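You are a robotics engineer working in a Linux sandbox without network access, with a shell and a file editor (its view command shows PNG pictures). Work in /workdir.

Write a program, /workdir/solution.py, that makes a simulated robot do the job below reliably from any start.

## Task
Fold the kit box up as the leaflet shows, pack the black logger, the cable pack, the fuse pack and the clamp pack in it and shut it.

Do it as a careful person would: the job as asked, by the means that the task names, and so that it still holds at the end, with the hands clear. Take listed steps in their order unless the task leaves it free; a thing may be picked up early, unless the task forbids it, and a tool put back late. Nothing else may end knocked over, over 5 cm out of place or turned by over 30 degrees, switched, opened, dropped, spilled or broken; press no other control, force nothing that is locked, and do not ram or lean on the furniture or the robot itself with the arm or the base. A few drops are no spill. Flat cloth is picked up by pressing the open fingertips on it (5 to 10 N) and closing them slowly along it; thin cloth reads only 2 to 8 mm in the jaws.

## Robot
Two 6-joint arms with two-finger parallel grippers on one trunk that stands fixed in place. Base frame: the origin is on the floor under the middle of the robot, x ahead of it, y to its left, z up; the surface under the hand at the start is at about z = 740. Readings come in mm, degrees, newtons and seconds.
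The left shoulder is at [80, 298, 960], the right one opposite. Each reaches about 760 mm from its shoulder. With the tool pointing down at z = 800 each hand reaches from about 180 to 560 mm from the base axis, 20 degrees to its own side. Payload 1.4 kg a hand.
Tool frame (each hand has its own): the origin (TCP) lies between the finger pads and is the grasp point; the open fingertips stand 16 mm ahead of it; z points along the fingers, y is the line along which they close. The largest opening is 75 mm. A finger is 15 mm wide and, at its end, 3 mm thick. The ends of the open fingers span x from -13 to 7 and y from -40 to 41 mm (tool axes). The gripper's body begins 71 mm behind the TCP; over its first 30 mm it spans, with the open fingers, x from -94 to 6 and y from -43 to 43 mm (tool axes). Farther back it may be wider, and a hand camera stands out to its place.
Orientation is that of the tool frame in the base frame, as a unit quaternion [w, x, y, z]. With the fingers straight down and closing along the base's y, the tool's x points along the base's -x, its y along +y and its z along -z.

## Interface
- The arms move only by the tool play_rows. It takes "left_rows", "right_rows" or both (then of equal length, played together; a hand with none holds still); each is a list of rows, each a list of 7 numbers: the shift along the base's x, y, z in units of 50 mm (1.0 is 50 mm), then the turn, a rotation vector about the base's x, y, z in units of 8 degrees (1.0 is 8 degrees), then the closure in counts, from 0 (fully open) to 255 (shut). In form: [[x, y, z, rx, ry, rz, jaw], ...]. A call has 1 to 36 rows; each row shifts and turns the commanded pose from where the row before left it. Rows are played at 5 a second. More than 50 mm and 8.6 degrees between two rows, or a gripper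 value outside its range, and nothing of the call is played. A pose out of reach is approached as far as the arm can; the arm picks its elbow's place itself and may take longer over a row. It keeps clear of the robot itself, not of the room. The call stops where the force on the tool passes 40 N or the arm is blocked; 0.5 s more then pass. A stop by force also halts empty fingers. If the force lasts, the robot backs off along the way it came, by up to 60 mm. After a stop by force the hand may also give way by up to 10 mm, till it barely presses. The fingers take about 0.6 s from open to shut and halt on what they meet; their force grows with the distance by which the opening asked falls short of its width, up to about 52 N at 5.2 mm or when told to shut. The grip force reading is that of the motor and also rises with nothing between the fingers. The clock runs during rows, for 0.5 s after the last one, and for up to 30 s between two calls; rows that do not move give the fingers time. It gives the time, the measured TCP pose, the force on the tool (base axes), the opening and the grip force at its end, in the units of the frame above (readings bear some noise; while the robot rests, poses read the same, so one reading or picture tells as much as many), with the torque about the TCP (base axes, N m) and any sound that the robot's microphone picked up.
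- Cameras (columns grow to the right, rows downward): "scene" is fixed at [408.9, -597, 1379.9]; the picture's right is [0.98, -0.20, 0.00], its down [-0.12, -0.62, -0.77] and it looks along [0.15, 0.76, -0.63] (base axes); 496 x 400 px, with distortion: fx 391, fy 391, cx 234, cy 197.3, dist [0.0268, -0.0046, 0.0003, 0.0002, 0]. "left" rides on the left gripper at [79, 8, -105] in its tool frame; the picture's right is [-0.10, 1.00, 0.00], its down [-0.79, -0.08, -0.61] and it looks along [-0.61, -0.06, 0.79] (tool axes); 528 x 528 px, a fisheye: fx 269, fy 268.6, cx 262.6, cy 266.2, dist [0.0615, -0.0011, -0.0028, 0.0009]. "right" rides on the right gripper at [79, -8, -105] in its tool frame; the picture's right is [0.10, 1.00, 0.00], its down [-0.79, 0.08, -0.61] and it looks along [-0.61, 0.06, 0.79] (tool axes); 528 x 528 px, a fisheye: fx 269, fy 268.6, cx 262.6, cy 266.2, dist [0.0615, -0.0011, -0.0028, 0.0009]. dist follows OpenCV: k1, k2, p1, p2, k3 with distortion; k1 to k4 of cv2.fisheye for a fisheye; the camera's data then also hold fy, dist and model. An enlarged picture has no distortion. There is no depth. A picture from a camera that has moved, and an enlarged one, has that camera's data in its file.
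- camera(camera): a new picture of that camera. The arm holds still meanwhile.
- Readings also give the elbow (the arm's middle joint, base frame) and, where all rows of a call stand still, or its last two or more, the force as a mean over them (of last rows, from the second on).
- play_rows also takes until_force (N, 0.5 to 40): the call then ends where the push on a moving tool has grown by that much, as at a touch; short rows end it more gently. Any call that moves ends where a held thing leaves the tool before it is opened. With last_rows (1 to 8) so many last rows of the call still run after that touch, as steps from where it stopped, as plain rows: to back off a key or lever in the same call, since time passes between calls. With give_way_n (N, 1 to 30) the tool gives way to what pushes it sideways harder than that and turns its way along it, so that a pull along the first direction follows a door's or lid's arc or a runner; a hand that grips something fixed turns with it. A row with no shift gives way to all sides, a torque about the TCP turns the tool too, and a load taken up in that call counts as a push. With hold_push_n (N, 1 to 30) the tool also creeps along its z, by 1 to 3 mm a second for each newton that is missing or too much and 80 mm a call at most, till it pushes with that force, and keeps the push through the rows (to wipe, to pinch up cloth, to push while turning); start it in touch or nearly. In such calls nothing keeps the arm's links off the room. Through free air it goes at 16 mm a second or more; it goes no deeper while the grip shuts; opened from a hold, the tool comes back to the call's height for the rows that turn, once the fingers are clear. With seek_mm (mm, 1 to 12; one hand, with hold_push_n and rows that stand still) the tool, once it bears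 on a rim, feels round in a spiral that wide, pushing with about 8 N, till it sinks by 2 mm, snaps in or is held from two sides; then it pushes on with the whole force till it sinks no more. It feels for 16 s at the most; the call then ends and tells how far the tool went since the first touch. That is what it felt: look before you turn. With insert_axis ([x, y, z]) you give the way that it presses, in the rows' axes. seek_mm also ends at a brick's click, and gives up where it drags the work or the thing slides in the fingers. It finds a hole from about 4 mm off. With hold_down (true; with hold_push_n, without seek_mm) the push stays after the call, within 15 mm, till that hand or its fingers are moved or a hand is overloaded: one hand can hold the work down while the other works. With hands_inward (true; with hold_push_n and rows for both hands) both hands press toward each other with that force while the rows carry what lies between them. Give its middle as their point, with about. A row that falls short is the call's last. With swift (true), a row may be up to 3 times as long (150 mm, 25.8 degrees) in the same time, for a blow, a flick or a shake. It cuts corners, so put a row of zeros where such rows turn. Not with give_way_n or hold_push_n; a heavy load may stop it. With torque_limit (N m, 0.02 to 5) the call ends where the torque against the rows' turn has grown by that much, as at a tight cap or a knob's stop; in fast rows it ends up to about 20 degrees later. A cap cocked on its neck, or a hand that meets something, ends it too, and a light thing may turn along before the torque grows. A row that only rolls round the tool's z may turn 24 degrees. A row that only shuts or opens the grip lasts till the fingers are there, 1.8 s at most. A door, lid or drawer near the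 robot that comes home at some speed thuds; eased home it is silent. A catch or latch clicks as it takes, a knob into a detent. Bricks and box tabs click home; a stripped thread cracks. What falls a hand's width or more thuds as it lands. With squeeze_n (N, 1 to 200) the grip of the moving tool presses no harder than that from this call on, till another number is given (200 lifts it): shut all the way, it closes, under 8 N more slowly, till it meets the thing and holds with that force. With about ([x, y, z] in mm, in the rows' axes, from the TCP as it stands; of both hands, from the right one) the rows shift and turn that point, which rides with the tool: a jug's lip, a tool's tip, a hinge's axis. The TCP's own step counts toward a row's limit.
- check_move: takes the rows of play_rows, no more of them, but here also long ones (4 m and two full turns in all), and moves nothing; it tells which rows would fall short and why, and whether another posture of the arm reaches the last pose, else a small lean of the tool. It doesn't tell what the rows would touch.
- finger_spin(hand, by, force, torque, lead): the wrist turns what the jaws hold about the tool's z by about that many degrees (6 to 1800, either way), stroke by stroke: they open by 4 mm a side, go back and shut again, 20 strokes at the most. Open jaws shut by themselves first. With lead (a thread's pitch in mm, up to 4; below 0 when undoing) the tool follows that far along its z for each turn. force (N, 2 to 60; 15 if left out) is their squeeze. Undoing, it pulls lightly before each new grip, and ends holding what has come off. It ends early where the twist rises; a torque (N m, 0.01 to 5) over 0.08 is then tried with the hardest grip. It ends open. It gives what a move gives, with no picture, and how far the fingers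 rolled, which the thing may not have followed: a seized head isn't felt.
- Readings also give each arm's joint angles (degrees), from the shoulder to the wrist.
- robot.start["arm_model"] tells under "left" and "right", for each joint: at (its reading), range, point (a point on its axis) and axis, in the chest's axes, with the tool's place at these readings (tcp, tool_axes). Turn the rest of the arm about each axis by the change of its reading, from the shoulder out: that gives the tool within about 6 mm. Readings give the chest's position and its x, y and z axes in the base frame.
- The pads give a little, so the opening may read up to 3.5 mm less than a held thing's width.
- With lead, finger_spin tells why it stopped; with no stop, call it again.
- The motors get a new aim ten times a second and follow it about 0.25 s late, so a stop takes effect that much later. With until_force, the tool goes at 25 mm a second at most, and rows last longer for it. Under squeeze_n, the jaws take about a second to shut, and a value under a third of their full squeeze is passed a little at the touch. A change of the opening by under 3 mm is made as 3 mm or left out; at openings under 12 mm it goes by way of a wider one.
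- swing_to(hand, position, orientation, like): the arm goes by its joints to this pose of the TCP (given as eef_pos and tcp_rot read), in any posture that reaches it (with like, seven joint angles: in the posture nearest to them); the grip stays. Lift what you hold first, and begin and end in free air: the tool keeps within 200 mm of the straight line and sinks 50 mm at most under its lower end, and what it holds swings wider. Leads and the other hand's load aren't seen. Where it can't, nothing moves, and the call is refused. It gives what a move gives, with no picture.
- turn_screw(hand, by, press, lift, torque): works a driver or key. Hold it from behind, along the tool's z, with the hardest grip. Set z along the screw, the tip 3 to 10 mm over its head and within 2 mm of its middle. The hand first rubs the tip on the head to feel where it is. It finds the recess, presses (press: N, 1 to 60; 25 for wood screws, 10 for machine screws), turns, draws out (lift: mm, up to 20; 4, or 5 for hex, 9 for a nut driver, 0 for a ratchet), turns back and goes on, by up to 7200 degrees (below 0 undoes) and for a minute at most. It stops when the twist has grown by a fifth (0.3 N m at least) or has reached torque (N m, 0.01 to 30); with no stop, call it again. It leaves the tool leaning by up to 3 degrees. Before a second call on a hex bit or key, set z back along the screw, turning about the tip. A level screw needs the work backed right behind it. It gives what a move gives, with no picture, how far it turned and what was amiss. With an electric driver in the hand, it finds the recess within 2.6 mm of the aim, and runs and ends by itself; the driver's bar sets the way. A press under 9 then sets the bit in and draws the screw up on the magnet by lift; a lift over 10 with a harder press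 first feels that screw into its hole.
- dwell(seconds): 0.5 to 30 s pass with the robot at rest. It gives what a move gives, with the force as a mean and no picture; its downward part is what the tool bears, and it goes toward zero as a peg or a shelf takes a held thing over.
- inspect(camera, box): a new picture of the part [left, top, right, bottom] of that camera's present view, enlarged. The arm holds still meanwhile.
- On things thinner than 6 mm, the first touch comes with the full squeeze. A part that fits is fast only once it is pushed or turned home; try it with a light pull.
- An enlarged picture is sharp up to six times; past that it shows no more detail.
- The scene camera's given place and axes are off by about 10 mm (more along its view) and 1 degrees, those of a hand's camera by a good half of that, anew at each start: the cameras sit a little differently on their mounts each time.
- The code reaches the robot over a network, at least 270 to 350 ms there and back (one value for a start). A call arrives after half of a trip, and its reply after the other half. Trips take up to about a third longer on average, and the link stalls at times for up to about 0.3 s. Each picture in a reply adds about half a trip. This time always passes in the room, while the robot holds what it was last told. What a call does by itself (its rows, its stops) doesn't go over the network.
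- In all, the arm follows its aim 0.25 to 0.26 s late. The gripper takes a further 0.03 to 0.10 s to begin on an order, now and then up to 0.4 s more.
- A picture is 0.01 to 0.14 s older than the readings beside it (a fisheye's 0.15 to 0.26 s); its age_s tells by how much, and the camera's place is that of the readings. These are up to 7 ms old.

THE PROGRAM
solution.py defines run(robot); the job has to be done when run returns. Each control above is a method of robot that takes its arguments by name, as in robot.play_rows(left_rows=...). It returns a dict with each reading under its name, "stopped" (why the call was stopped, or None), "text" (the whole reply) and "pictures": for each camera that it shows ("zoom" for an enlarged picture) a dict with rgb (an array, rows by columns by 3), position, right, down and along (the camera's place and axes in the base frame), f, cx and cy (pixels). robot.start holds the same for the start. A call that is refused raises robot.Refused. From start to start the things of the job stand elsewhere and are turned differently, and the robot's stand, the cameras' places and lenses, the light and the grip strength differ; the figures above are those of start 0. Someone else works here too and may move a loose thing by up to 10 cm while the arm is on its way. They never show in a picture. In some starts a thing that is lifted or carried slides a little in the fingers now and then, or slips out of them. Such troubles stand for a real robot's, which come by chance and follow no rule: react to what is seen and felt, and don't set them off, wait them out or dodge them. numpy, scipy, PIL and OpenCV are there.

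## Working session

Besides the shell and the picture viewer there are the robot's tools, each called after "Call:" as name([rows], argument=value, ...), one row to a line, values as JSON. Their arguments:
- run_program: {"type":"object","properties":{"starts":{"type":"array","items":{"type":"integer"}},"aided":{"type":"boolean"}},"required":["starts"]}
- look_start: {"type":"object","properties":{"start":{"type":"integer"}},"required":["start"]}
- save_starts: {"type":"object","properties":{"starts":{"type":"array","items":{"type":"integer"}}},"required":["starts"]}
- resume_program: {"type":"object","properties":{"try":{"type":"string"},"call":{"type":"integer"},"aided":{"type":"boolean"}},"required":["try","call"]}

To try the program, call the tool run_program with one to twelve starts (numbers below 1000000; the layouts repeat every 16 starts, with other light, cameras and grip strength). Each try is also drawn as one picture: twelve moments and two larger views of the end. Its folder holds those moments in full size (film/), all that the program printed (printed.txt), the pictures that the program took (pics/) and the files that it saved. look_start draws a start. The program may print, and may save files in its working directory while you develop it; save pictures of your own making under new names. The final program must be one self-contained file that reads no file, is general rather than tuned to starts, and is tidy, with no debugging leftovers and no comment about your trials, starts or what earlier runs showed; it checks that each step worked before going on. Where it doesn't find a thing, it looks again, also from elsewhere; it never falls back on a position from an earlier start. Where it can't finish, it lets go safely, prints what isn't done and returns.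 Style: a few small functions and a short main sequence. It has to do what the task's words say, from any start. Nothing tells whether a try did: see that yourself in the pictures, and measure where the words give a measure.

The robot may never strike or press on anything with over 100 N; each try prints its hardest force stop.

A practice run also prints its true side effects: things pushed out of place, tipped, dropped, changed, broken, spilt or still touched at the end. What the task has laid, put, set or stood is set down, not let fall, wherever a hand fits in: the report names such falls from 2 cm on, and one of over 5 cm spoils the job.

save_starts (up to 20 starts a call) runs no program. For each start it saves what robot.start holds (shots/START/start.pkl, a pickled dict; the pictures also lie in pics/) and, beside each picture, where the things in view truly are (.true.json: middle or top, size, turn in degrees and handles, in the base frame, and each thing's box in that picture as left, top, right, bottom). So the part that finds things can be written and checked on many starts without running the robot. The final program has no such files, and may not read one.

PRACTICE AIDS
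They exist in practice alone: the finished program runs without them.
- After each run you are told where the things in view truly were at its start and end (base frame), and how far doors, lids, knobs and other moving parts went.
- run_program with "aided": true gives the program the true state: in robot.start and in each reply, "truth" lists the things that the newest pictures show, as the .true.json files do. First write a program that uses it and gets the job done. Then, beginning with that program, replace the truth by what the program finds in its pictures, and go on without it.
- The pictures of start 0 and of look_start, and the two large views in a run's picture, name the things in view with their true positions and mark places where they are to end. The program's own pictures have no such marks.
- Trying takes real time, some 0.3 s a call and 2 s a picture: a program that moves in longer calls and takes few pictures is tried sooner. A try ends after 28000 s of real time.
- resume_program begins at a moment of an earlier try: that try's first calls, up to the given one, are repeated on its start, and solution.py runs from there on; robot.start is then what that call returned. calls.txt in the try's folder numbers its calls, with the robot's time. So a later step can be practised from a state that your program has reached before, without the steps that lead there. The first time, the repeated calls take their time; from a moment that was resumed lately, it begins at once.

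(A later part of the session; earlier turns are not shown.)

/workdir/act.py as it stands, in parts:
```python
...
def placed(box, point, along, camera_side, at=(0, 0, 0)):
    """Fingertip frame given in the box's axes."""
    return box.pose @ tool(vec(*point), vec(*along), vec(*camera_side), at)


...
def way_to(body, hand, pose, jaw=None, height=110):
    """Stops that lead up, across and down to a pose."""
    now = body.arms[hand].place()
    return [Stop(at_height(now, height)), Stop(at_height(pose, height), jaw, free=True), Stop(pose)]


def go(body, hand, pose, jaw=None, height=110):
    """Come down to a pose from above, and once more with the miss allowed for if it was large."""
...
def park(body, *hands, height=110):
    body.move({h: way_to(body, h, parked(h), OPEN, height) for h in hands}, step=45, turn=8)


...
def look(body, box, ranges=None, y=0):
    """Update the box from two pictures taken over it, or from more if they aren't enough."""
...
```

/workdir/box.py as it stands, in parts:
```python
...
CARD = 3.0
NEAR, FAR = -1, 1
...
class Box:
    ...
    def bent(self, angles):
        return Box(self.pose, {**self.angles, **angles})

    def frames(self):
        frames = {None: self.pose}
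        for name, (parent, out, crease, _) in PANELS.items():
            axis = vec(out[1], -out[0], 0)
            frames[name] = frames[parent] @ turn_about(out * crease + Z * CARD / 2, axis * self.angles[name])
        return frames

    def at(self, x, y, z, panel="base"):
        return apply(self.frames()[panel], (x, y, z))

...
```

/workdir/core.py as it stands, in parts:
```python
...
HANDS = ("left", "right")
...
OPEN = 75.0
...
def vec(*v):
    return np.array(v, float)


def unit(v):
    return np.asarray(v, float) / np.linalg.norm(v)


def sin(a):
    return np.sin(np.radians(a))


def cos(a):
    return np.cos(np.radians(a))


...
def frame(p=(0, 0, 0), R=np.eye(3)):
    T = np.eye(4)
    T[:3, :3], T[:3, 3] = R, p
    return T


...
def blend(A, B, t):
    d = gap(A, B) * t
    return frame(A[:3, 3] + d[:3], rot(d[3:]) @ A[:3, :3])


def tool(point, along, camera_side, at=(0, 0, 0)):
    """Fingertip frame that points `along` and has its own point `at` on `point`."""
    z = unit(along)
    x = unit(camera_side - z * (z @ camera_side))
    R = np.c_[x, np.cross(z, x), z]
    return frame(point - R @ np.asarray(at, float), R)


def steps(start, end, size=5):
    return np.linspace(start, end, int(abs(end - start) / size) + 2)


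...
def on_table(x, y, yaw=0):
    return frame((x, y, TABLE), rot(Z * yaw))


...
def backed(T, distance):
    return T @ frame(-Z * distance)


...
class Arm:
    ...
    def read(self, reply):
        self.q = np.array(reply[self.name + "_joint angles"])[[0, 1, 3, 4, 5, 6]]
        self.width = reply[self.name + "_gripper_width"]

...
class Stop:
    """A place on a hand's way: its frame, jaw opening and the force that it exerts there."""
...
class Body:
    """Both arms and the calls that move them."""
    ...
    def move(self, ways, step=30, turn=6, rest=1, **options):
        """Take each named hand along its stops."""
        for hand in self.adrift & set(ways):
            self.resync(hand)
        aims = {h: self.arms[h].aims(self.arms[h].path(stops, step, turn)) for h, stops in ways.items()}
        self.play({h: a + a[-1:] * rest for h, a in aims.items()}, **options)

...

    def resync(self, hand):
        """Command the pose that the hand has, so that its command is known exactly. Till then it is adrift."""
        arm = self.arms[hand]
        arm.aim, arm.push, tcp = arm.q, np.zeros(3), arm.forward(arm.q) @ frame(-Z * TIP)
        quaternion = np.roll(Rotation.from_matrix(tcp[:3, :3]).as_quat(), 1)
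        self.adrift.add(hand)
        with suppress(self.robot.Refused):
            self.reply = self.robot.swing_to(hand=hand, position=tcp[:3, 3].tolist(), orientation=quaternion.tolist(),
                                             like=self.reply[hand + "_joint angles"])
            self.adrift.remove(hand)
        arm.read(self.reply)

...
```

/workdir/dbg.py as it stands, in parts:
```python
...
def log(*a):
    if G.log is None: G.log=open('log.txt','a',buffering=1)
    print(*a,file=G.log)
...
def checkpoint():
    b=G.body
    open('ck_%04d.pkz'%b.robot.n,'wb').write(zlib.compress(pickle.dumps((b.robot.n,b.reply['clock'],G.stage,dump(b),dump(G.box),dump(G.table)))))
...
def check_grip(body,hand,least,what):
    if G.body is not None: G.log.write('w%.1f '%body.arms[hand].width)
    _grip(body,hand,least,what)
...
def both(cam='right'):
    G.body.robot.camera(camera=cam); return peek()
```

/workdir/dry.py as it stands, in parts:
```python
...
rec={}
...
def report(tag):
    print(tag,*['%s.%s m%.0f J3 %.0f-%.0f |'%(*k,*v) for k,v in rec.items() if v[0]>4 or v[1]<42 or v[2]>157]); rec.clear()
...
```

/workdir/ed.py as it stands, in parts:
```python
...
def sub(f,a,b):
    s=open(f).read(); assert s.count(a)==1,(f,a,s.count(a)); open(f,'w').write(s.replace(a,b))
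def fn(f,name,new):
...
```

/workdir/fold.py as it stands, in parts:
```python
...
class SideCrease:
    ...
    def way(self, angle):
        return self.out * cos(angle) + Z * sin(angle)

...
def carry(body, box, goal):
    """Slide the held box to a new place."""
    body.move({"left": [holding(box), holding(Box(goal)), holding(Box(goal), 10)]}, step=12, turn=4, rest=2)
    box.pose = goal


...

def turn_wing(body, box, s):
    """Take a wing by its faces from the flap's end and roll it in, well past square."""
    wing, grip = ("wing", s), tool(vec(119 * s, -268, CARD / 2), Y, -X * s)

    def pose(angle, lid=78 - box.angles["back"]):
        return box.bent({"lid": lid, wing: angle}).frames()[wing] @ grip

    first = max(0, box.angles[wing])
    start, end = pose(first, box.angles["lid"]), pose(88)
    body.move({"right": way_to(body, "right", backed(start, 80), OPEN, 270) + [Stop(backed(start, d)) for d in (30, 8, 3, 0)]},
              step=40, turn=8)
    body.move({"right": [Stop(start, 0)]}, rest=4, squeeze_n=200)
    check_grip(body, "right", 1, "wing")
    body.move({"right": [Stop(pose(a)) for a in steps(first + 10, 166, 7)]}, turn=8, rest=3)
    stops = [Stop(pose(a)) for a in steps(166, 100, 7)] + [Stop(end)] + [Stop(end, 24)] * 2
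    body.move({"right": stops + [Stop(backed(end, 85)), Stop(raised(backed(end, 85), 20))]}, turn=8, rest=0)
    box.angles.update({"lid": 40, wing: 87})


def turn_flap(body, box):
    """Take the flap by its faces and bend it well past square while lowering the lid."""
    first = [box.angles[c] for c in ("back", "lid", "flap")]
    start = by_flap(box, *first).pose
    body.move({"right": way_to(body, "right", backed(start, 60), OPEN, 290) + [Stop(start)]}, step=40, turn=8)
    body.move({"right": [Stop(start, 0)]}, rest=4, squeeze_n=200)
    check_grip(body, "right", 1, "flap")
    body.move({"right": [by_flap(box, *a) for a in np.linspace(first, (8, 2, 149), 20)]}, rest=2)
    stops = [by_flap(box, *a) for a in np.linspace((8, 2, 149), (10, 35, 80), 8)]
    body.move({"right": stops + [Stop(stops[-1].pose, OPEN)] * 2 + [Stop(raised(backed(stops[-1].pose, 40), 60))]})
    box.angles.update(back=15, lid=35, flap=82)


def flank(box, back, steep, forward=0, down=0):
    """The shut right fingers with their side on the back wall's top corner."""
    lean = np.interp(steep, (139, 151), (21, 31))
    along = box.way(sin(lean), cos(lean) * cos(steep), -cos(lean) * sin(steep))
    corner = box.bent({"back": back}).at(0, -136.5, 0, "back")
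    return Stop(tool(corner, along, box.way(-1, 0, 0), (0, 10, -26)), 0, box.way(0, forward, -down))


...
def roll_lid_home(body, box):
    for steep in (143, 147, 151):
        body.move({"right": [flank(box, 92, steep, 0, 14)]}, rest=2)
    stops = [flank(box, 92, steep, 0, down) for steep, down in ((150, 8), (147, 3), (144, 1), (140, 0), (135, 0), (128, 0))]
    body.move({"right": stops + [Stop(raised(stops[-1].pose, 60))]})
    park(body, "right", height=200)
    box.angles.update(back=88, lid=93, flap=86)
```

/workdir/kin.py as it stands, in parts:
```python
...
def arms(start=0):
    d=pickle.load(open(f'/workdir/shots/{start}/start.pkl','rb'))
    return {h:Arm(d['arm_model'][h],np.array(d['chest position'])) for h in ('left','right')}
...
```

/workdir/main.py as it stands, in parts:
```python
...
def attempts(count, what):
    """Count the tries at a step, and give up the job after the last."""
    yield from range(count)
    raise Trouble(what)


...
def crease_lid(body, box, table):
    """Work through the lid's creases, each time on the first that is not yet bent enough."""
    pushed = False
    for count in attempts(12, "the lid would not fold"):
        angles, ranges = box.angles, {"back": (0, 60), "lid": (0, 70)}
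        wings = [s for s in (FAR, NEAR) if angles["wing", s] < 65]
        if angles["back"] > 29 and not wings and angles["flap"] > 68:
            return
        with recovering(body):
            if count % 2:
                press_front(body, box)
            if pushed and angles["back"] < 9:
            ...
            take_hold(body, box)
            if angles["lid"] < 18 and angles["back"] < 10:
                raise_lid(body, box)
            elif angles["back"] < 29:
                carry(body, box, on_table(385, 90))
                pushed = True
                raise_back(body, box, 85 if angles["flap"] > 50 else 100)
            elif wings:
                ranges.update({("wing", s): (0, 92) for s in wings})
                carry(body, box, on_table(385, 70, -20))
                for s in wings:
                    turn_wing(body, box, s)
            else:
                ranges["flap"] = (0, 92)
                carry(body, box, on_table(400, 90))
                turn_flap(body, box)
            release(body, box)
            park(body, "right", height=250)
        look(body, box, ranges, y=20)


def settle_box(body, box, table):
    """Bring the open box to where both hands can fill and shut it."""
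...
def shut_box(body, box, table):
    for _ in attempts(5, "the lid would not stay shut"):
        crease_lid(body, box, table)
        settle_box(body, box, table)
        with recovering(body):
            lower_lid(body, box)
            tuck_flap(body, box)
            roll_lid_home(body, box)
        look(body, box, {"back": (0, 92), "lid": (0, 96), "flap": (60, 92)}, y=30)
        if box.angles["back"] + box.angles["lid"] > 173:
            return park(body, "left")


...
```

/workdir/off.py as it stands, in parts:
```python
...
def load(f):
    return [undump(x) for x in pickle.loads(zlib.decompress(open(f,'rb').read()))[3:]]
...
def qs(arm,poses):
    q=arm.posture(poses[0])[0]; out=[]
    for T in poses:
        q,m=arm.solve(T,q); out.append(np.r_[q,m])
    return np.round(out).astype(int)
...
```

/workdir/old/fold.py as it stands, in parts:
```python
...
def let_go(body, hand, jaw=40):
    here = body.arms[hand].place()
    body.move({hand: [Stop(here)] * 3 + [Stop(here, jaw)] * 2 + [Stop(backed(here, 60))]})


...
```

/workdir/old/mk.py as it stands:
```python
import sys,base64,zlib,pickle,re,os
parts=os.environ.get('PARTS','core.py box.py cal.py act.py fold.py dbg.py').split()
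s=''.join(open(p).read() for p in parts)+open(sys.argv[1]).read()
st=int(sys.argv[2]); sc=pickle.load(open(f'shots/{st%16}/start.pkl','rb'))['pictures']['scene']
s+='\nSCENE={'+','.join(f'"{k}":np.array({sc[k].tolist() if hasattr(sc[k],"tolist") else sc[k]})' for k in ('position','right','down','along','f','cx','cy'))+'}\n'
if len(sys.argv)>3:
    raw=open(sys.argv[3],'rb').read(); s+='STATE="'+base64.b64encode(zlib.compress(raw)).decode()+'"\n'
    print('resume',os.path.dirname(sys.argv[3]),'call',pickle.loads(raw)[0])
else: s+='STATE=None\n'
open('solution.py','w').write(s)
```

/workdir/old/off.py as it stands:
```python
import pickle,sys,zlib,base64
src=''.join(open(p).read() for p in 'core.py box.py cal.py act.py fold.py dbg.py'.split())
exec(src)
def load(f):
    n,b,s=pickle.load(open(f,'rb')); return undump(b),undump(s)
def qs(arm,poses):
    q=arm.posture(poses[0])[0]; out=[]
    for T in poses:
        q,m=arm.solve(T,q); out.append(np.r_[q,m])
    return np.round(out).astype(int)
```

```bash
cd /workdir && cat dbg.py mk.py lg.sh x2.py dry.py off.py ed.py; ls runs | tail -5; ls
```

```text
import sys, pickle, base64, zlib, traceback, functools, time
np.set_printoptions(precision=1, suppress=True, linewidth=220)
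class G: watch=('set_down',); was={}; stage=''; depth=0; body=None; box=None; table=None; log=None; fits=[]; stop=None
def log(*a):
    if G.log is None: G.log=open('log.txt','a',buffering=1)
    print(*a,file=G.log)
class Spy:
    def __init__(s, robot, n=0):
        s.told=set(); s.robot=robot; s.start=robot.start; s.Refused=robot.Refused; s.n=n; s.truth={}; s.note(robot.start); s.aided='truth' in robot.start
    def note(s,r):
        for t in r.get('truth',[]) or []: s.truth[t['name'].replace('kit box ','')]=dict(t,n=s.n)
    def __getattr__(s,k):
        f=getattr(s.robot,k)
        def g(**kw):
            try: r=f(**kw)
            except s.Refused as e:
                log(s.n,'REFUSED',k,kw.get('hand',''),str(e)[:110]); raise
            s.n+=1; s.note(r)
            odd=[l[:150] for l in r['text'].split('\n') if l.strip() and not l.startswith(('left_','right_','clock','chest','taken','stops so far','left joints allow','right joints allow')) and l[:22] not in s.told and 'times; it has' not in l]
            s.told|={l[:22] for l in odd if not any(w in l for w in ('short','click','sound','stop','hear','lean','reach'))}
            if odd: log('   TEXT',s.n,odd)
            return r
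        return g
def dump(o):
    if isinstance(o,dict): return {k:dump(v) for k,v in o.items() if k not in ('robot','reply')}
    if type(o).__name__ in ('Body','Arm','Box','Table'): return ('OBJ',type(o).__name__,dump(o.__dict__))
    return o
def undump(o):
    if isinstance(o,dict): return {k:undump(v) for k,v in o.items()}
    if isinstance(o,tuple) and len(o)==3 and isinstance(o[0],str) and o[0]=='OBJ':
        c=globals()[o[1]]; x=c.__new__(c); x.__dict__.update(undump(o[2])); return x
    return o
def checkpoint():
    b=G.body
    open('ck_%04d.pkz'%b.robot.n,'wb').write(zlib.compress(pickle.dumps((b.robot.n,b.reply['clock'],G.stage,dump(b),dump(G.box),dump(G.table)))))
TRUE={'front':'front wall','top':'wall top','inner':'inner wall','back':'back wall','lid':'lid','flap':'lid flap'}
for _s,_n in ((-1,'right'),(1,'left')):
    for _a,_b in (('side','side'),('front ear','front ear'),('back ear','back ear'),('wing','lid wing')): TRUE[_a,_s]=_n+' '+_b
def short(c): return c if isinstance(c,str) else ''.join(w[0] for w in c[0].split())+'-+'[c[1]>0]
SHOWN={'lay':[],'sides':['side','front ear'],'ears':['side','front ear','back ear'],'front':['front','top','inner','side','front ear'],'lid':['back','lid','flap','wing','back ear','top'],'pack':['back','lid'],'shut':['back','lid','flap','wing']}
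def state(model=True):
    box=G.box; T=G.body.robot.truth; k=T.get('kit box'); n=G.body.robot.n
    t=lambda c:(lambda e:'?' if e is None else '%.0f%s'%(e['now'],'' if e['n']>=n-1 else '~'))(T.get(TRUE[c]))
    s='(%.0f %.0f %.0f)'%(*box.pose[:2,3],yaw_of(box.pose)) if model else ''
    if k: s+='/(%.0f %.0f %.0f%s)'%(*k['centre'][:2],(k['yaw']+360)%360-180,' t%d'%k['tilt'] if k['tilt'] else '')
    now={c:(box.angles[c],T.get(TRUE[c],{'now':0})['now']) for c in TRUE}
    cs=[c for c in TRUE if (c if isinstance(c,str) else c[0]) in SHOWN.get(G.stage,[]) and abs(np.subtract(now[c],G.was.get(c,(0,0)))).max()>2.5]
    G.was.update({c:now[c] for c in cs})
    return s+' '+' '.join('%s=%s%s'%(short(c),'%.0f'%box.angles[c] if model else '','/'+t(c) if k else '') for c in cs)
def packs_true(name):
    t=G.body.robot.truth.get(name)
    return t and '/(%.0f %.0f %.0f y%.0f t%.0f)%s'%(*t['centre'],t['yaw'],t['tilt'],'' if t['n']>=G.body.robot.n-1 else '~')
def wrap(name,after=None):
    f=globals()[name]
    @functools.wraps(f)
    def g(*a,**k):
        if G.body is None: return f(*a,**k)
        n=G.body.robot.n; args=' '.join(short(x) if isinstance(x,tuple) and isinstance(x[0],str) else str(x) for x in a if isinstance(x,(str,int,tuple)))
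        try: r=f(*a,**k)
        except Trouble as e:
            log(n,name,args,'TROUBLE','w%.0f/%.0f'%tuple(G.body.arms[h].width for h in HANDS)); raise
        log(n,name,args,after(r,*a,**k) if after else '')
        return r
    globals()[name]=g
def peek(*a,**k):
    if not G.body.robot.aided: return ''
    G.body.robot.camera(camera='scene'); return state(False)
def after_look(r,*a,**k):
    s=state()+' a'+','.join('%.0f'%(100*f) for f in G.fits); G.fits=[]; checkpoint(); return s
_agr=agreement
def agreement(views,box):
    r=_agr(views,box); G.fits.append(r); return r
_track=track
def small(shot): return {**{k:v for k,v in shot.items() if k not in ('rgb','votes','seen','spread')},'png':cv2.imencode('.png',shot['rgb'])[1]}
def track(body,box,shots,ranges=None,*a):
    if G.body is not None: pickle.dump(([(small(s),body.eye(s)) for s in shots],dump(box),ranges,dict(body.robot.truth),body.robot.n),open('tr_%04d.pkl'%body.robot.n,'wb'))
    return _track(body,box,shots,ranges,*a)
_fitp=fit_pack
def fit_pack(body,name,shot,near,*a):
    p,q=_fitp(body,name,shot,near,*a)
    if G.body is not None:
        pickle.dump((small(shot),name,near,dump(body),body.robot.truth.get(name)),open('fp_%04d.pkl'%body.robot.n,'wb'))
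        log(body.robot.n,'  see',name[:5],shot['hand'][0],'(%.0f %.0f y%.0f) q%.2f'%(*p[:2,3],yaw_of(p),q),packs_true(name) or '')
    return p,q
_grip=check_grip
def check_grip(body,hand,least,what):
    if G.body is not None: G.log.write('w%.1f '%body.arms[hand].width)
    _grip(body,hand,least,what)
for _n in 'drag lift_ear twist_side lever_side overbend_side turn_ear hold_side raise_front press_front raise_lid raise_back turn_wing turn_flap roll_lid_home set_aside'.split():
    if _n in globals(): wrap(_n)
for _n in 'roll_front squeeze_front lower_lid tuck_flap'.split():
    if _n in globals(): wrap(_n,peek)
wrap('look',after_look)
_mv=Body.move
def _move(self,ways,*a,**k):
    _mv(self,ways,*a,**k)
    if sys._getframe(1).f_code.co_name in G.watch:
        for h,s in ways.items(): G.log.write('%s%s '%(h[0],str(np.round(gap(s[-1].pose,self.arms[h].pose())[:3]).astype(int)).replace(' ',',').replace(',,',',').replace('[,','[')))
Body.move=_move
_wd=withdraw
def withdraw(body):
    log(body.robot.n,'WITHDRAW',str(sys.exc_info()[1])[:70]); _wd(body)
wrap('pick_up',lambda r,body,box,hand,g,pose:'%s w%.1f jaw%d tilt%.0f'%(g.name[:5],body.arms[hand].width,g.jaw,np.degrees(np.arccos(-g.grip[2,2]))))
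NAMES=dict(zip(('lay','sides','ears','front','lid','pack','shut'),STAGES.values()))
def restore(robot):
    n,_,G.stage,b,x,t=min((pickle.loads(zlib.decompress(base64.b64decode(s))) for s in STATES),key=lambda s:abs(s[1]-robot.start['clock'])+abs(undump(s[3]).arms['left'].q-np.array(robot.start['left_joint angles'])[[0,1,3,4,5,6]]).sum())
    G.body,G.box,G.table=undump(b),undump(x),undump(t); n=globals().get('CALL',n); G.body.robot=Spy(robot,n); G.body.reply=robot.start; G.body.__dict__.setdefault('adrift',set())
    log('resumed',n,G.stage); return G.body,G.box,G.table
def stages(first,last='shut'):
    names=list(NAMES)
    for G.stage in names[names.index(first):names.index(last)+1]:
        log('==',G.stage,'call',G.body.robot.n,'t%.0f'%G.body.reply['clock']); checkpoint()
        NAMES[G.stage](G.body,G.box,G.table)
def run(robot):
    try:
        if STATES: restore(robot)
        else:
            body=Body(Spy(robot)); G.box,G.table=survey(body); G.body=body; G.stage='lay'
            log('edge',G.table.edge,state(),'off',*[a.offsets for a in body.arms.values()],*['%s(%.0f %.0f)'%(n[:3],*p[:2,3]) for n,p in G.table.packs.items()])
        if 'experiment' in globals(): experiment(G.body,G.box,G.table)
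        else: stages(G.stage,LAST)
        print('DONE',G.stage,G.body.robot.n)
    except (Trouble,robot.Refused) as why:
        log('STOPPED',why); print('STOPPED',G.stage,why)
        if G.body: withdraw(G.body)
    except Exception:
        log(traceback.format_exc()); print('CRASH',traceback.format_exc()[-400:])
def tell(h,tag=''):
    b=G.body; a=b.arms[h]; T=inverse(G.box.pose)@a.pose()
    return '%s %s(%.0f %.0f %.0f) w%.1f F(%.0f %.0f %.0f)'%(tag,h[0],*T[:3,3],a.width,*(vec(*b.reply[h+'_contact_force'])@G.box.pose[:3,:3]))
def both(cam='right'):
    G.body.robot.camera(camera=cam); return peek()
"""mk.py final | mk.py LAST [exp.py] [ck files...]"""
import sys,base64,zlib,pickle,os
s=''.join(open(p).read() for p in 'core.py box.py cal.py table.py act.py fold.py pack.py main.py'.split())
if sys.argv[1]!='final':
    s+=open('dbg.py').read()+'LAST=%r\n'%sys.argv[1]
    for a in sys.argv[2:]:
        if a.endswith('.py'): s+=open(a).read()
    s+='\nSTATES=%r\n'%[base64.b64encode(open(a,'rb').read()).decode() for a in sys.argv[2:] if a.endswith('.pkz')]
open('solution.py','w').write(s); compile(s,'s','exec')
#!/bin/bash
# lg.sh dir [from-call] [to-call]: compact log
d=${1:-$(ls -d runs/* | tail -1)}
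awk -v n=${2:-0} -v m=${3:-99999} '{ for(i=1;i<=3;i++) if ($i ~ /^[0-9]+$/) { c=$i+0; break } if (c>=n && c<=m) print }' $d/log.txt | sed -E 's/\(the readings are.*//; s/approached as far as the arm can: //; s/; the commanded pose.*//; s/the force on the tool passed its limit/force/; s/  +/ /g; s/ $//' | awk '{ if (length($0)<40 && $0 !~ /^==/) printf "%s|", $0; else print }' | cut -c1-${W:-300}
from off import *
body,box,table=load('runs/095_start0/ck_0516.pkz'); a=body.arms['right']
for place in ((385,70,-20),(385,70,0),(360,70,-20),(385,70,-35),(385,30,-20)):
  box.pose=on_table(*place)
  for tot in (78,):
    out=[]
    for phi in (0,15,25):
      for s in (1,-1):
        grip=tool(vec(117*s,-266,1.5),Y*cos(phi)-X*s*sin(phi),-X*s)
        P=[backed(box.bent({('wing',s):0}).frames()['wing',s]@grip,80)]+[box.bent({'lid':tot-43 if w else 55,('wing',s):w}).frames()['wing',s]@grip for w in (0,20,50,90,120,150,172)]
        q=qs(a,P); out.append('p%d s%d m%d J3 %d-%d J6 %d..%d'%(phi,s,q[:,6].max(),q[:,2].min(),q[:,2].max(),q[0,5],q[-1,5]))
    print(place,tot,' | '.join(out))
"""kinematic dry run: worst IK miss / J3 range per step"""
from off import *
import inspect
rec={}
def play(self,aims,**o):
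    name=[f.function for f in inspect.stack()[2:8] if f.function not in ('go','g','let_go','park','lift_off')][0]
    for h,a in aims.items():
        arm=self.arms[h]; arm.q=arm.aim=arm.plan; arm.jaw=a[-1][1]; arm.width=50
        r=rec.setdefault((name,h[0]),[0,200,0]); q3=[q[2] for q,_ in a]
        r[:]=max(r[0],MISS.pop(h,0)),min(r[1],*q3),max(r[2],*q3)
MISS={}
_path=Arm.path
def path(self,stops,step,turn):
    rows=_path(self,stops,step,turn)
    m=0
    for s in stops:
        m=max(m,min(np.linalg.norm(gap(self.forward(q+self.offsets),s.pose)*[1,1,1,2,2,2]) for q,_,_ in rows))
    MISS[self.name]=m
    return rows
Arm.path=path; Body.play=play
def report(tag):
    print(tag,*['%s.%s m%.0f J3 %.0f-%.0f |'%(*k,*v) for k,v in rec.items() if v[0]>4 or v[1]<42 or v[2]>157]); rec.clear()
def fresh(st=0):
    body,_=load0(f'runs/022_start{st}/ck_cal.pkl')
    for a in body.arms.values(): a.push=np.zeros(3); a.plan=a.q; a.way=np.zeros(6)
    return body
if __name__=='__main__':
  body=fresh()
  for x,y in ((385,75),(385,165),(420,75),(435,165)):
    box=Box(on_table(x,y))
    for s in (NEAR,FAR):
        lift_ear(body,box,s); twist_side(body,box,s); lever_side(body,box,s); overbend_side(body,box,s,152)
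    report(('sides',x,y))
  for x,y in ((385,75),(385,120),(385,165),(405,75),(408,165)):
    box=Box(on_table(x,y)); box.angles.update({('side',s):86 for s in (1,-1)})
    for n in ('back ear','front ear'):
        hand,other=sorted(HANDS,key=lambda h:ear_grip(body,box,h,(n,FAR))[0]); press_down(body,box,other)
        for s in (FAR,NEAR): turn_ear(body,box,hand,(n,s))
        park(body,hand); lift_off(body,other); park(body,other)
    held=hold_side(body,box); raise_front(body,box,held); roll_front(body,box); squeeze_front(body,box); let_go(body,'right'); park(body,*HANDS); press_front(body,box)
    take_hold(body,box); raise_lid(body,box); raise_back(body,box,100)
    report(('front',x,y))
  carry(body,box,on_table(385,70,-20))
  for s in (FAR,NEAR): turn_wing(body,box,s)
  carry(body,box,on_table(400,90)); turn_flap(body,box); raise_back(body,box,85); report('lid')
  for p in ((385,0,10),(380,15,10),(380,40,10),(370,40,10),(395,30,3),(365,0,17)):
    box.pose=on_table(*p); box.angles.update(back=39); park(body,*HANDS); rec.clear(); lower_lid(body,box); tuck_flap(body,box); roll_lid_home(body,box); report(p)
import pickle,sys,zlib,base64,os
src=''.join(open(p).read() for p in 'core.py box.py cal.py table.py act.py fold.py pack.py main.py dbg.py'.split() if os.path.exists(p))
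exec(src)
def load0(f):
    n,b,s=pickle.load(open(f,'rb')); return undump(b),undump(s)
def load(f):
    return [undump(x) for x in pickle.loads(zlib.decompress(open(f,'rb').read()))[3:]]
def big(s): return dict(s,rgb=cv2.imdecode(s['png'],1))
def qs(arm,poses):
    q=arm.posture(poses[0])[0]; out=[]
    for T in poses:
        q,m=arm.solve(T,q); out.append(np.r_[q,m])
    return np.round(out).astype(int)
def truth0(st):
    import json,glob
    tr={}
    for f in glob.glob(f'shots/{st}/**/*.true.json',recursive=True):
        d=json.load(open(f)); d=d if isinstance(d,list) else d.get('things',d)
        for t in d: tr[t['name']]=t
    return tr
import re
def sub(f,a,b):
    s=open(f).read(); assert s.count(a)==1,(f,a,s.count(a)); open(f,'w').write(s.replace(a,b))
def fn(f,name,new):
    s=open(f).read(); m=re.search(r'^(@\w+\n)?(def|class) %s\b.*?(?=\n\n\n|\n?\Z)'%name,s,re.S|re.M); assert m,name
    open(f,'w').write(s[:m.start()]+new.strip('\n')+s[m.end():] if new.strip() else s[:m.start()]+s[m.end():].lstrip('\n'))
094_start0
095_start0
096_start0
097_start0
098_start0
act.py
bench.py
box.py
cal.pkl
cal.py
core.py
dbg.py
dry.py
e1.py
e2.py
e3.py
ed.py
fold.py
fv.py
kin.py
lg.sh
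lib0.py
main.py
mk.py
mont.py
off.py
old
pack.py
pics
runs
shots
solution.py
start0
table.py
tv.py
v
vis0.py
x1.py
x2.py
```

```bash
cd /workdir && ls runs/098_start0 runs/098_start0/film | head -70 | tr '\n' ' '; ./lg.sh runs/098_start0 680 | head -30
```

```text
runs/098_start0: calls.txt ck_0686.pkz ck_0707.pkz ck_0715.pkz ck_0737.pkz ck_0745.pkz ck_0767.pkz ck_0775.pkz ck_0798.pkz ck_0807.pkz ck_0829.pkz film film.png fp_0672.pkl fp_0674.pkl fp_0681.pkl log.txt pics printed.txt solution.py tr_0686.pkl tr_0707.pkl tr_0715.pkl tr_0737.pkl tr_0745.pkl tr_0767.pkl tr_0775.pkl tr_0798.pkl tr_0807.pkl tr_0829.pkl  runs/098_start0/film: 00_1690s.png 01_1781s.png 02_1793s.png 03_1861s.png 04_1870s.png 05_1937s.png 06_1947s.png 07_2016s.png 08_2025s.png 09_2094s.png 10_2103s.png 11_2142s.png 682 look (379 24 9)/(388 25 9) back=41/36~ lid=39/44~ a98
== shut call 686 t1771
 TEXT 691 ['the right forearm leant on something, up to 10 N']
687 lower_lid /(404 26 7 t1) back=/91 lid=/41 flap=/76 w-=/84~ w+=/82~
 TEXT 693 ['the right forearm leant on something, up to 11 N']
 TEXT 694 ['the right forearm leant on something, up to 15 N']
 TEXT 695 ['left hand out of reach, row 1 (row 1: the arm would meet the other arm; short by 13.0 mm and 2.0 degrees)', 'the right forearm leant on something, up to 15 N', 'stopped in row 1 (left hand): the arm was blocked (arm near the other arm)
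 TEXT 696 ['the right forearm leant on something, up to 6 N']
692 tuck_flap TROUBLE w0/0|697 WITHDRAW stopped in row 1 (left hand): the arm was blocked (arm near the other
703 look (388 75 8)/(397 76 7) back=47/44~ flap=74/76 w+=80/77 a97
w9.2 711 look (381 32 10)/(389 33 9) flap=78/76 a98
 TEXT 719 ['the right forearm leant on something, up to 12 N']
716 lower_lid /(398 33 11 t1) back=/91| TEXT 721 ['the right forearm leant on something, up to 12 N']
 TEXT 722 ['the right forearm leant on something, up to 14 N']
 TEXT 723 ['the right forearm leant on something, up to 17 N']
720 tuck_flap /(397 70 15)| TEXT 725 ['the right forearm leant on something, up to 24 N', 'stopped in row 4 (right hand): the arm was blocked (forearm on something outside)
 TEXT 726 ['the right forearm leant on something, up to 5 N']
724 roll_lid_home TROUBLE w0/0|727 WITHDRAW stopped in row 4 (right hand): the arm was blocked (forearm on somethi
733 look (382 91 13)/(391 90 13) back=44/43 a97,97,97
w8.9 741 look (382 32 10)/(390 33 10) w+=76/75 a98
 TEXT 749 ['the right forearm leant on something, up to 12 N']
746 lower_lid /(398 33 11 t1) back=/91| TEXT 751 ['the right forearm leant on something, up to 12 N']
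 TEXT 752 ['the right forearm leant on something, up to 15 N']
 TEXT 753 ['the right forearm leant on something, up to 18 N']
750 tuck_flap /(399 68 15)| TEXT 755 ['the right forearm leant on something, up to 24 N', 'stopped in row 4 (right hand): the arm was blocked (forearm on something outside)
 TEXT 756 ['the right forearm leant on something, up to 6 N']
754 roll_lid_home TROUBLE w1/0|757 WITHDRAW stopped in row 4 (right hand): the arm was blocked (forearm on somethi
763 look (380 82 13)/(390 83 12) back=46/44~ a97,97,97
w8.9 771 look (383 31 10)/(391 32 10) a98
 TEXT 780 ['the right forearm leant on something, up to 11 N']
```

View /workdir/start0/pics/000_scene.png

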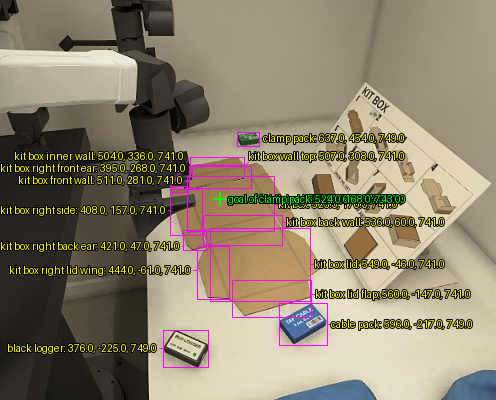

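View /workdir/runs/098_start0/film.png

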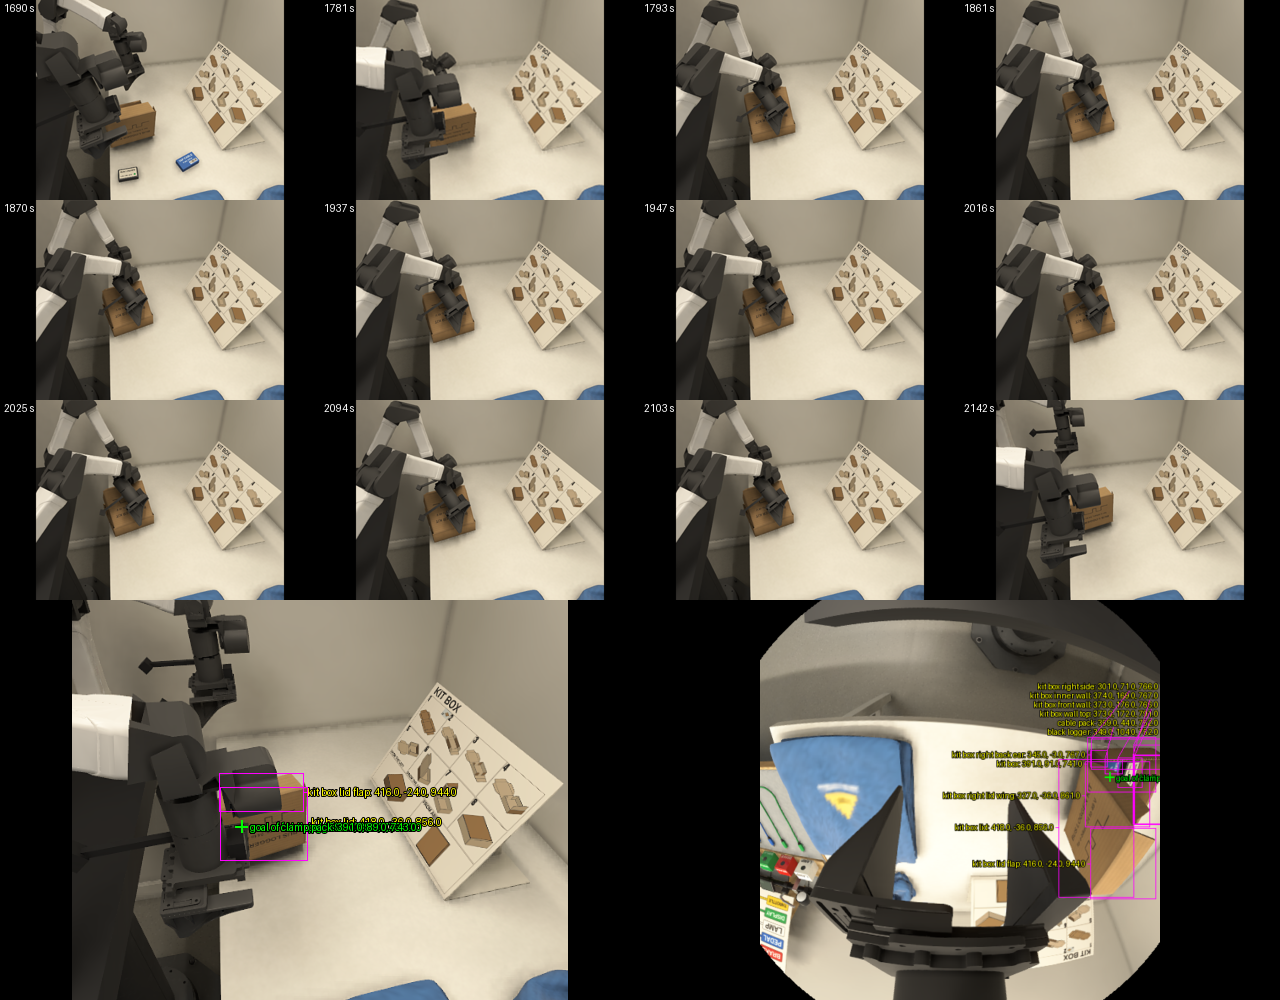

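```bash
cd /workdir && ls runs/098_start0/pics | tr '\n' ' '; cat mont.py; sed -n 1,200p runs/098_start0/printed.txt | head -20
```

```text
739_left.json 739_left.png 742_right.json 742_right.png 744_right.json 744_right.png 751_right.json 751_right.png 754_left.json 754_left.png 756_left.json 756_left.png 763_scene.json 763_scene.png 776_left.json 776_left.png 778_left.json 778_left.png 784_left.json 784_left.png 786_left.json 786_left.png 791_scene.json 791_scene.png 795_scene.json 795_scene.png 806_left.json 806_left.png 808_left.json 808_left.png 814_left.json 814_left.png 816_left.json 816_left.png 821_scene.json 821_scene.png 825_scene.json 825_scene.png 836_left.json 836_left.png 838_left.json 838_left.png 844_left.json 844_left.png 846_left.json 846_left.png 852_scene.json 852_scene.png 856_scene.json 856_scene.png 867_left.json 867_left.png 869_left.json 869_left.png 876_left.json 876_left.png 878_left.json 878_left.png 883_scene.json 883_scene.png 887_scene.json 887_scene.png 898_left.json 898_left.png 900_left.json 900_left.png import sys
from PIL import Image
def mont(files,out,cols=3,scale=1.0):
    ims=[Image.open(f).convert('RGB') if isinstance(f,str) else Image.fromarray(f) for f in files]
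    w=max(i.size[0] for i in ims);h=max(i.size[1] for i in ims)
    rows=(len(ims)+cols-1)//cols
    W=Image.new('RGB',(w*cols,h*rows))
    for i,m in enumerate(ims): W.paste(m,((i%cols)*w,(i//cols)*h))
    if scale!=1: W=W.resize((int(W.size[0]*scale),int(W.size[1]*scale)),Image.LANCZOS)
    W.save(out)
if __name__=='__main__':
    mont(sys.argv[3:],'/workdir/v/a.png',int(sys.argv[1]),float(sys.argv[2]))
STOPPED shut the lid would not stay shut
```

```bash
cd /workdir && cat > x2.py <<'E'
from off import *
body,box,table=load('runs/095_start0/ck_0516.pkz'); a=body.arms['right']; print(box.angles['back'],box.angles['lid'])
for place in ((385,70,-20),(370,60,-20),(370,60,-35),(360,30,-30),(370,90,-45)):
  box.pose=on_table(*place)
  for s in (1,-1):
    for phi,tot in ((22,78),(22,60)):
        grip=tool(vec(117*s,-266,1.5),Y*cos(phi)-X*s*sin(phi),-X*s)
        P=[backed(box.bent({('wing',s):0}).frames()['wing',s]@grip,d) for d in (60,0)]+[box.bent({'lid':tot-43,('wing',s):w}).frames()['wing',s]@grip for w in (20,50,90,120,150,172)]
        P+=[backed(P[4],70)]
        q=qs(a,P[:-1]); q2=qs(a,[P[4],P[-1]])[-1]; print(place,s,tot,'m',q[:,6],q2[6],'J3',q[:,2],'J6',q[0,5],q[-1,5],'J4',q[:,3].min(),q[:,3].max())
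E
python3 x2.py; python3 -c "
from off import *
body,box,table=load('runs/095_start0/ck_0516.pkz'); print(body.arms['right'].limits.T)"
```

```text
43.405595482948904 55.80499623062093
(385, 70, -20) 1 78 m [60 42 20 25 12  0  0  0] 32 J3 [ 35  39  43  40  44  64  95 114] J6 48 -106 J4 37 86
(385, 70, -20) 1 60 m [60 42  0  0  0  0  0  0] 0 J3 [ 35  39  57  56  78 100 124 140] J6 48 -110 J4 10 86
(385, 70, -20) -1 78 m [2 0 0 0 0 0 0 0] 19 J3 [ 73  86 107  86  67  65  77  91] J6 -80 40 J4 55 86
(385, 70, -20) -1 60 m [2 0 0 0 0 0 0 0] 0 J3 [ 73  86 135 118 104 101 107 115] J6 -80 29 J4 31 86
(370, 60, -20) 1 78 m [55 37 15 20  7  0  0  0] 27 J3 [ 40  44  48  45  49  72 100 118] J6 47 -105 J4 36 86
(370, 60, -20) 1 60 m [55 37  0  0  0  0  0  0] 0 J3 [ 40  44  65  65  84 105 128 144] J6 47 -109 J4 11 86
(370, 60, -20) -1 78 m [1 0 0 0 0 0 0 0] 16 J3 [ 77  90 110  91  74  73  84  96] J6 -78 40 J4 55 86
(370, 60, -20) -1 60 m [1 0 0 0 0 0 0 0] 0 J3 [ 77  90 137 122 108 106 111 119] J6 -78 28 J4 33 86
(370, 60, -35) 1 78 m [36 17  0  4  2  0  0  0] 24 J3 [ 54  57  68  56  57  74  97 114] J6 57 -81 J4 45 86
(370, 60, -35) 1 60 m [36 17  0  0  0  0  0  0] 0 J3 [ 54  57  98  91  97 110 128 143] J6 57 -81 J4 19 86
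(370, 60, -35) -1 78 m [21  2  0  0  0  0  0  0] 21 J3 [ 65  66  89  72  64  74  92 108] J6 -66 62 J4 54 86
(370, 60, -35) -1 60 m [21  2  0  0  0  0  0  0] 0 J3 [ 65  66 117 106 103 110 123 135] J6 -66 57 J4 30 86
(360, 30, -30) 1 78 m [39 20  0  5  0  0  0  0] 19 J3 [ 55  58  65  59  64  84 107 123] J6 50 -92 J4 41 86
(360, 30, -30) 1 60 m [39 20  0  0  0  0  0  0] 0 J3 [ 55  58  92  89 100 115 135 150] J6 50 -94 J4 17 86
(360, 30, -30) -1 78 m [9 0 0 0 0 0 0 0] 14 J3 [ 76  86 105  90  80  84  98 111] J6 -68 51 J4 58 86
(360, 30, -30) -1 60 m [9 0 0 0 0 0 0 0] 0 J3 [ 76  86 131 119 113 116 125 134] J6 -68 40 J4 39 86
(370, 90, -45) 1 78 m [23  5  0  0  3  0  0  0] 26 J3 [ 60  61  84  63  56  64  84 101] J6 68 -63 J4 56 86
(370, 90, -45) 1 60 m [23  5  0  0  0  0  0  0] 0 J3 [ 60  61 114 102  97 104 117 130] J6 68 -58 J4 30 86
(370, 90, -45) -1 78 m [41 23  0 11  8  0  0  0] 29 J3 [ 48  51  56  50  50  63  90 109] J6 -60 82 J4 46 86
(370, 90, -45) -1 60 m [41 23  0  0  0  0  0  0] 0 J3 [ 48  51  92  84  89 103 123 138] J6 -60 82 J4 18 86
[[-145.5  -85.5    4.5  -85.5    4.5 -115.5]
 [ 170.5  115.5  172.5   85.5  175.5  115.5]]
```

```bash
cd /workdir && cp fold.py old/fold_flank.py && cp main.py old/main_flank.py && cat > /tmp/e.py <<'E'
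from ed import *
sub('core.py','''    def resync(self, hand):''','''    def wait(self, seconds):
        self.reply = self.robot.dwell(seconds=seconds)

    def resync(self, hand):''')
fn('fold.py','turn_wing','''
def turn_wing(body, box, s):
    """Take a wing by its faces from the flap's end, roll it nearly flat onto the lid and hold it there to set."""
    wing, grip = ("wing", s), tool(vec(117 * s, -266, CARD / 2), vec(-s * sin(22), cos(22), 0), -X * s)

    def pose(angle, slope=30):
        return box.bent({"back": slope, "lid": slope, wing: angle}).frames()[wing] @ grip

    first, spot = max(0, box.angles[wing]), box.frames()[wing] @ grip
    start, end = frame(spot[:3, 3], blend(spot, pose(first), 0.4)[:3, :3]), pose(92, 35)
    body.move({"right": way_to(body, "right", backed(start, 50), OPEN, 260) + [Stop(backed(start, d)) for d in (20, 6, 0)]},
              step=40, turn=8)
    body.move({"right": [Stop(pose(first), 24)] + [Stop(pose(first))] * 2 + [Stop(pose(first), 0)]}, step=15, rest=4, squeeze_n=200)
    check_grip(body, "right", 1, "wing")
    body.move({"right": [Stop(pose(a)) for a in steps(first + 7, 174, 7)]}, turn=8, rest=3)
    body.wait(15)
    stops = [Stop(pose(a)) for a in steps(174, 105, 7)] + [Stop(end)] + [Stop(end, 24)] * 2
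    body.move({"right": stops + [Stop(backed(end, 70))]}, turn=8, rest=0)
    box.angles.update({"back": 35, "lid": 40, wing: 90})
''')
sub('fold.py','''(8, 2, 149), 20)]}, rest=2)
''','''(8, 2, 149), 20)]}, rest=2)
    body.wait(15)
''')
s=open('fold.py').read(); s=s[:s.index('def flank(')]+'''# ---------------------------------------------------------------- shutting

def astride(box, rear, front, push=(0, 0), spare=0):
    """Open jaws with their fingertips on two points, one each side of a crease of the lid."""
    outward = box.way(1, 0, 0)
    along = unit(np.cross(front - rear, outward)) * cos(12) + outward * sin(12)
    return Stop(tool((rear + front) / 2, along, -outward), np.linalg.norm(front - rear) + spare, box.way(0, *push))


def on_lid(box, back, lid, reach):
    return box.bent({"back": back, "lid": lid}).at(0, -135.5 - reach, 0, "lid")


def lower_lid(body, box):
    """Push the back wall upright against the left hand, then roll over its top till the wings are in the box."""
    def raising(back):
        finger = on_lid(box, back, 45, np.interp(back, (50, 90), (12, 20)))
        return astride(box, finger - 30 * box.way(0, sin(25), cos(25)), finger, (np.interp(back, (first, 90), (0, 4)), 0))

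    def lowering(lid, push):
        return astride(box, box.at(0, -87, 38), on_lid(box, 90, lid, np.interp(lid, (45, 62), (20, 52))), push)

    first, block = box.angles["back"], placed(box, (0, 90, 32), (0.15, -sin(50), -cos(50)), -X)
    go(body, "left", backed(block, 8), 0)
    start = raising(first).pose
    body.move({"right": way_to(body, "right", backed(start, 130), 30, 200) + [Stop(backed(start, d)) for d in (30, 10)]},
              step=40, turn=8)
    body.move({"right": [raising(a) for a in steps(first, 90, 4)], "left": [Stop(block, push=box.way(0, -3, 0))]}, rest=2)
    body.move({"right": [lowering(a, (4, -2)) for a in steps(45, 62, 1.5)] + [lowering(62, (0, -1))] * 2}, rest=2)


def tuck_flap(body, box):
    """Bend the flap in between the left fingers, lead it down behind the front wall and press the lid home."""
    def guiding(lid, flap, spare=0):
        face = box.bent({"back": 90, "lid": lid, "flap": flap}).at(0, -321, 0, "flap")
        return astride(box, on_lid(box, 90, lid, 138), face, (0, -1), spare)

    def pressing(height, force):
        return astride(box, box.at(0, 44, height), box.at(0, 70, height + 2), (0, -force))

    ready = guiding(66, 80, 14)
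    above = backed(ready.pose, 45)
    body.move({"left": [Stop(backed(body.arms["left"].place(), 70)), Stop(frame(box.way(0, 60, 0)) @ above, 70), Stop(above)]})
    body.move({"left": [ready] + [guiding(*a) for a in np.linspace((66, 80), (70, 112), 5)]}, step=8, rest=3)
    body.move({"left": [guiding(*a) for a in np.linspace((70, 112), (80, 106), 7)]}, rest=2)
    body.move({"left": [pressing(*a) for a in ((68, 2), (60, 3), (52, 5), (48, 8), (48, 10))]}, step=5, turn=5, rest=2)
    body.wait(15)
    let_go(body, "right", OPEN)
    body.move({"left": [pressing(*a) for a in ((48, 6), (49, 2), (52, 0), (60, 0), (120, 0))]})
    park(body, "right", height=150)
    box.angles.update(back=88, lid=92, flap=86)
'''
open('fold.py','w').write(s)
sub('main.py','''                ranges.update({("wing", s): (0, 92) for s in wings})
                carry(body, box, on_table(385, 70, -20))
                for s in wings:
                    turn_wing(body, box, s)
''','''                ranges["wing", wings[0]] = (0, 100)
                carry(body, box, on_table(372, 60, -25 - 10 * wings[0]))
                turn_wing(body, box, wings[0])
''')
sub('main.py','''            roll_lid_home(body, box)
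''','')
sub('main.py','attempts(12, "the lid would not fold")','attempts(14, "the lid would not fold")')
E
python3 /tmp/e.py && cat > e1.py <<'E'
CALL=512
G.watch=('turn_wing','lower_lid','tuck_flap')
_w=Body.wait
def _wait(s,t):
    _w(s,t); log('  hold',both())
Body.wait=_wait
def experiment(body,box,table):
    crease_lid(body,box,table); log('== open',body.robot.n); G.stage='shut'
    settle_box(body,box,table); checkpoint()
    lower_lid(body,box); tuck_flap(body,box)
    look(body, box, {"back": (0, 92), "lid": (0, 96), "flap": (60, 92)}, y=30)
    body.wait(30)
E
cat > x1.py <<'E'
from dry import *
body,box,table=load('runs/095_start0/ck_0516.pkz'); body.adrift=set(); Body.wait=lambda s,t:None; Body.resync=lambda s,h:None
for s in (1,-1):
    box.angles.update(back=43,lid=56); box.pose=on_table(372,60,-25-10*s); turn_wing(body,box,s); report(s); park(body,'right',height=250); report('park')
for p in ((380,30,10),(395,45,3),(365,15,17)):
    box.pose=on_table(*p); box.angles.update(back=39,lid=40); park(body,*HANDS); rec.clear(); lower_lid(body,box); tuck_flap(body,box); report(p)
E
python3 x1.py && python3 mk.py shut e1.py runs/095_start0/ck_0516.pkz && echo BUILT
```

```text
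1 _move.r m21 J3 55-148 |
park _move.r m6 J3 63-108 |
-1 _move.r m0 J3 78-159 |
park
(380, 30, 10)
(395, 45, 3)
(365, 15, 17) _move.r m6 J3 74-110 |
BUILT
```

```bash
cd /workdir && python3 - <<'E'
from ed import *
sub('main.py','on_table(372, 60, -25 - 10 * wings[0])','on_table(372, 60, -35) if wings[0] == FAR else on_table(385, 65, -18)')
E
python3 mk.py shut e1.py runs/095_start0/ck_0516.pkz && echo BUILT
```

```text
BUILT
```

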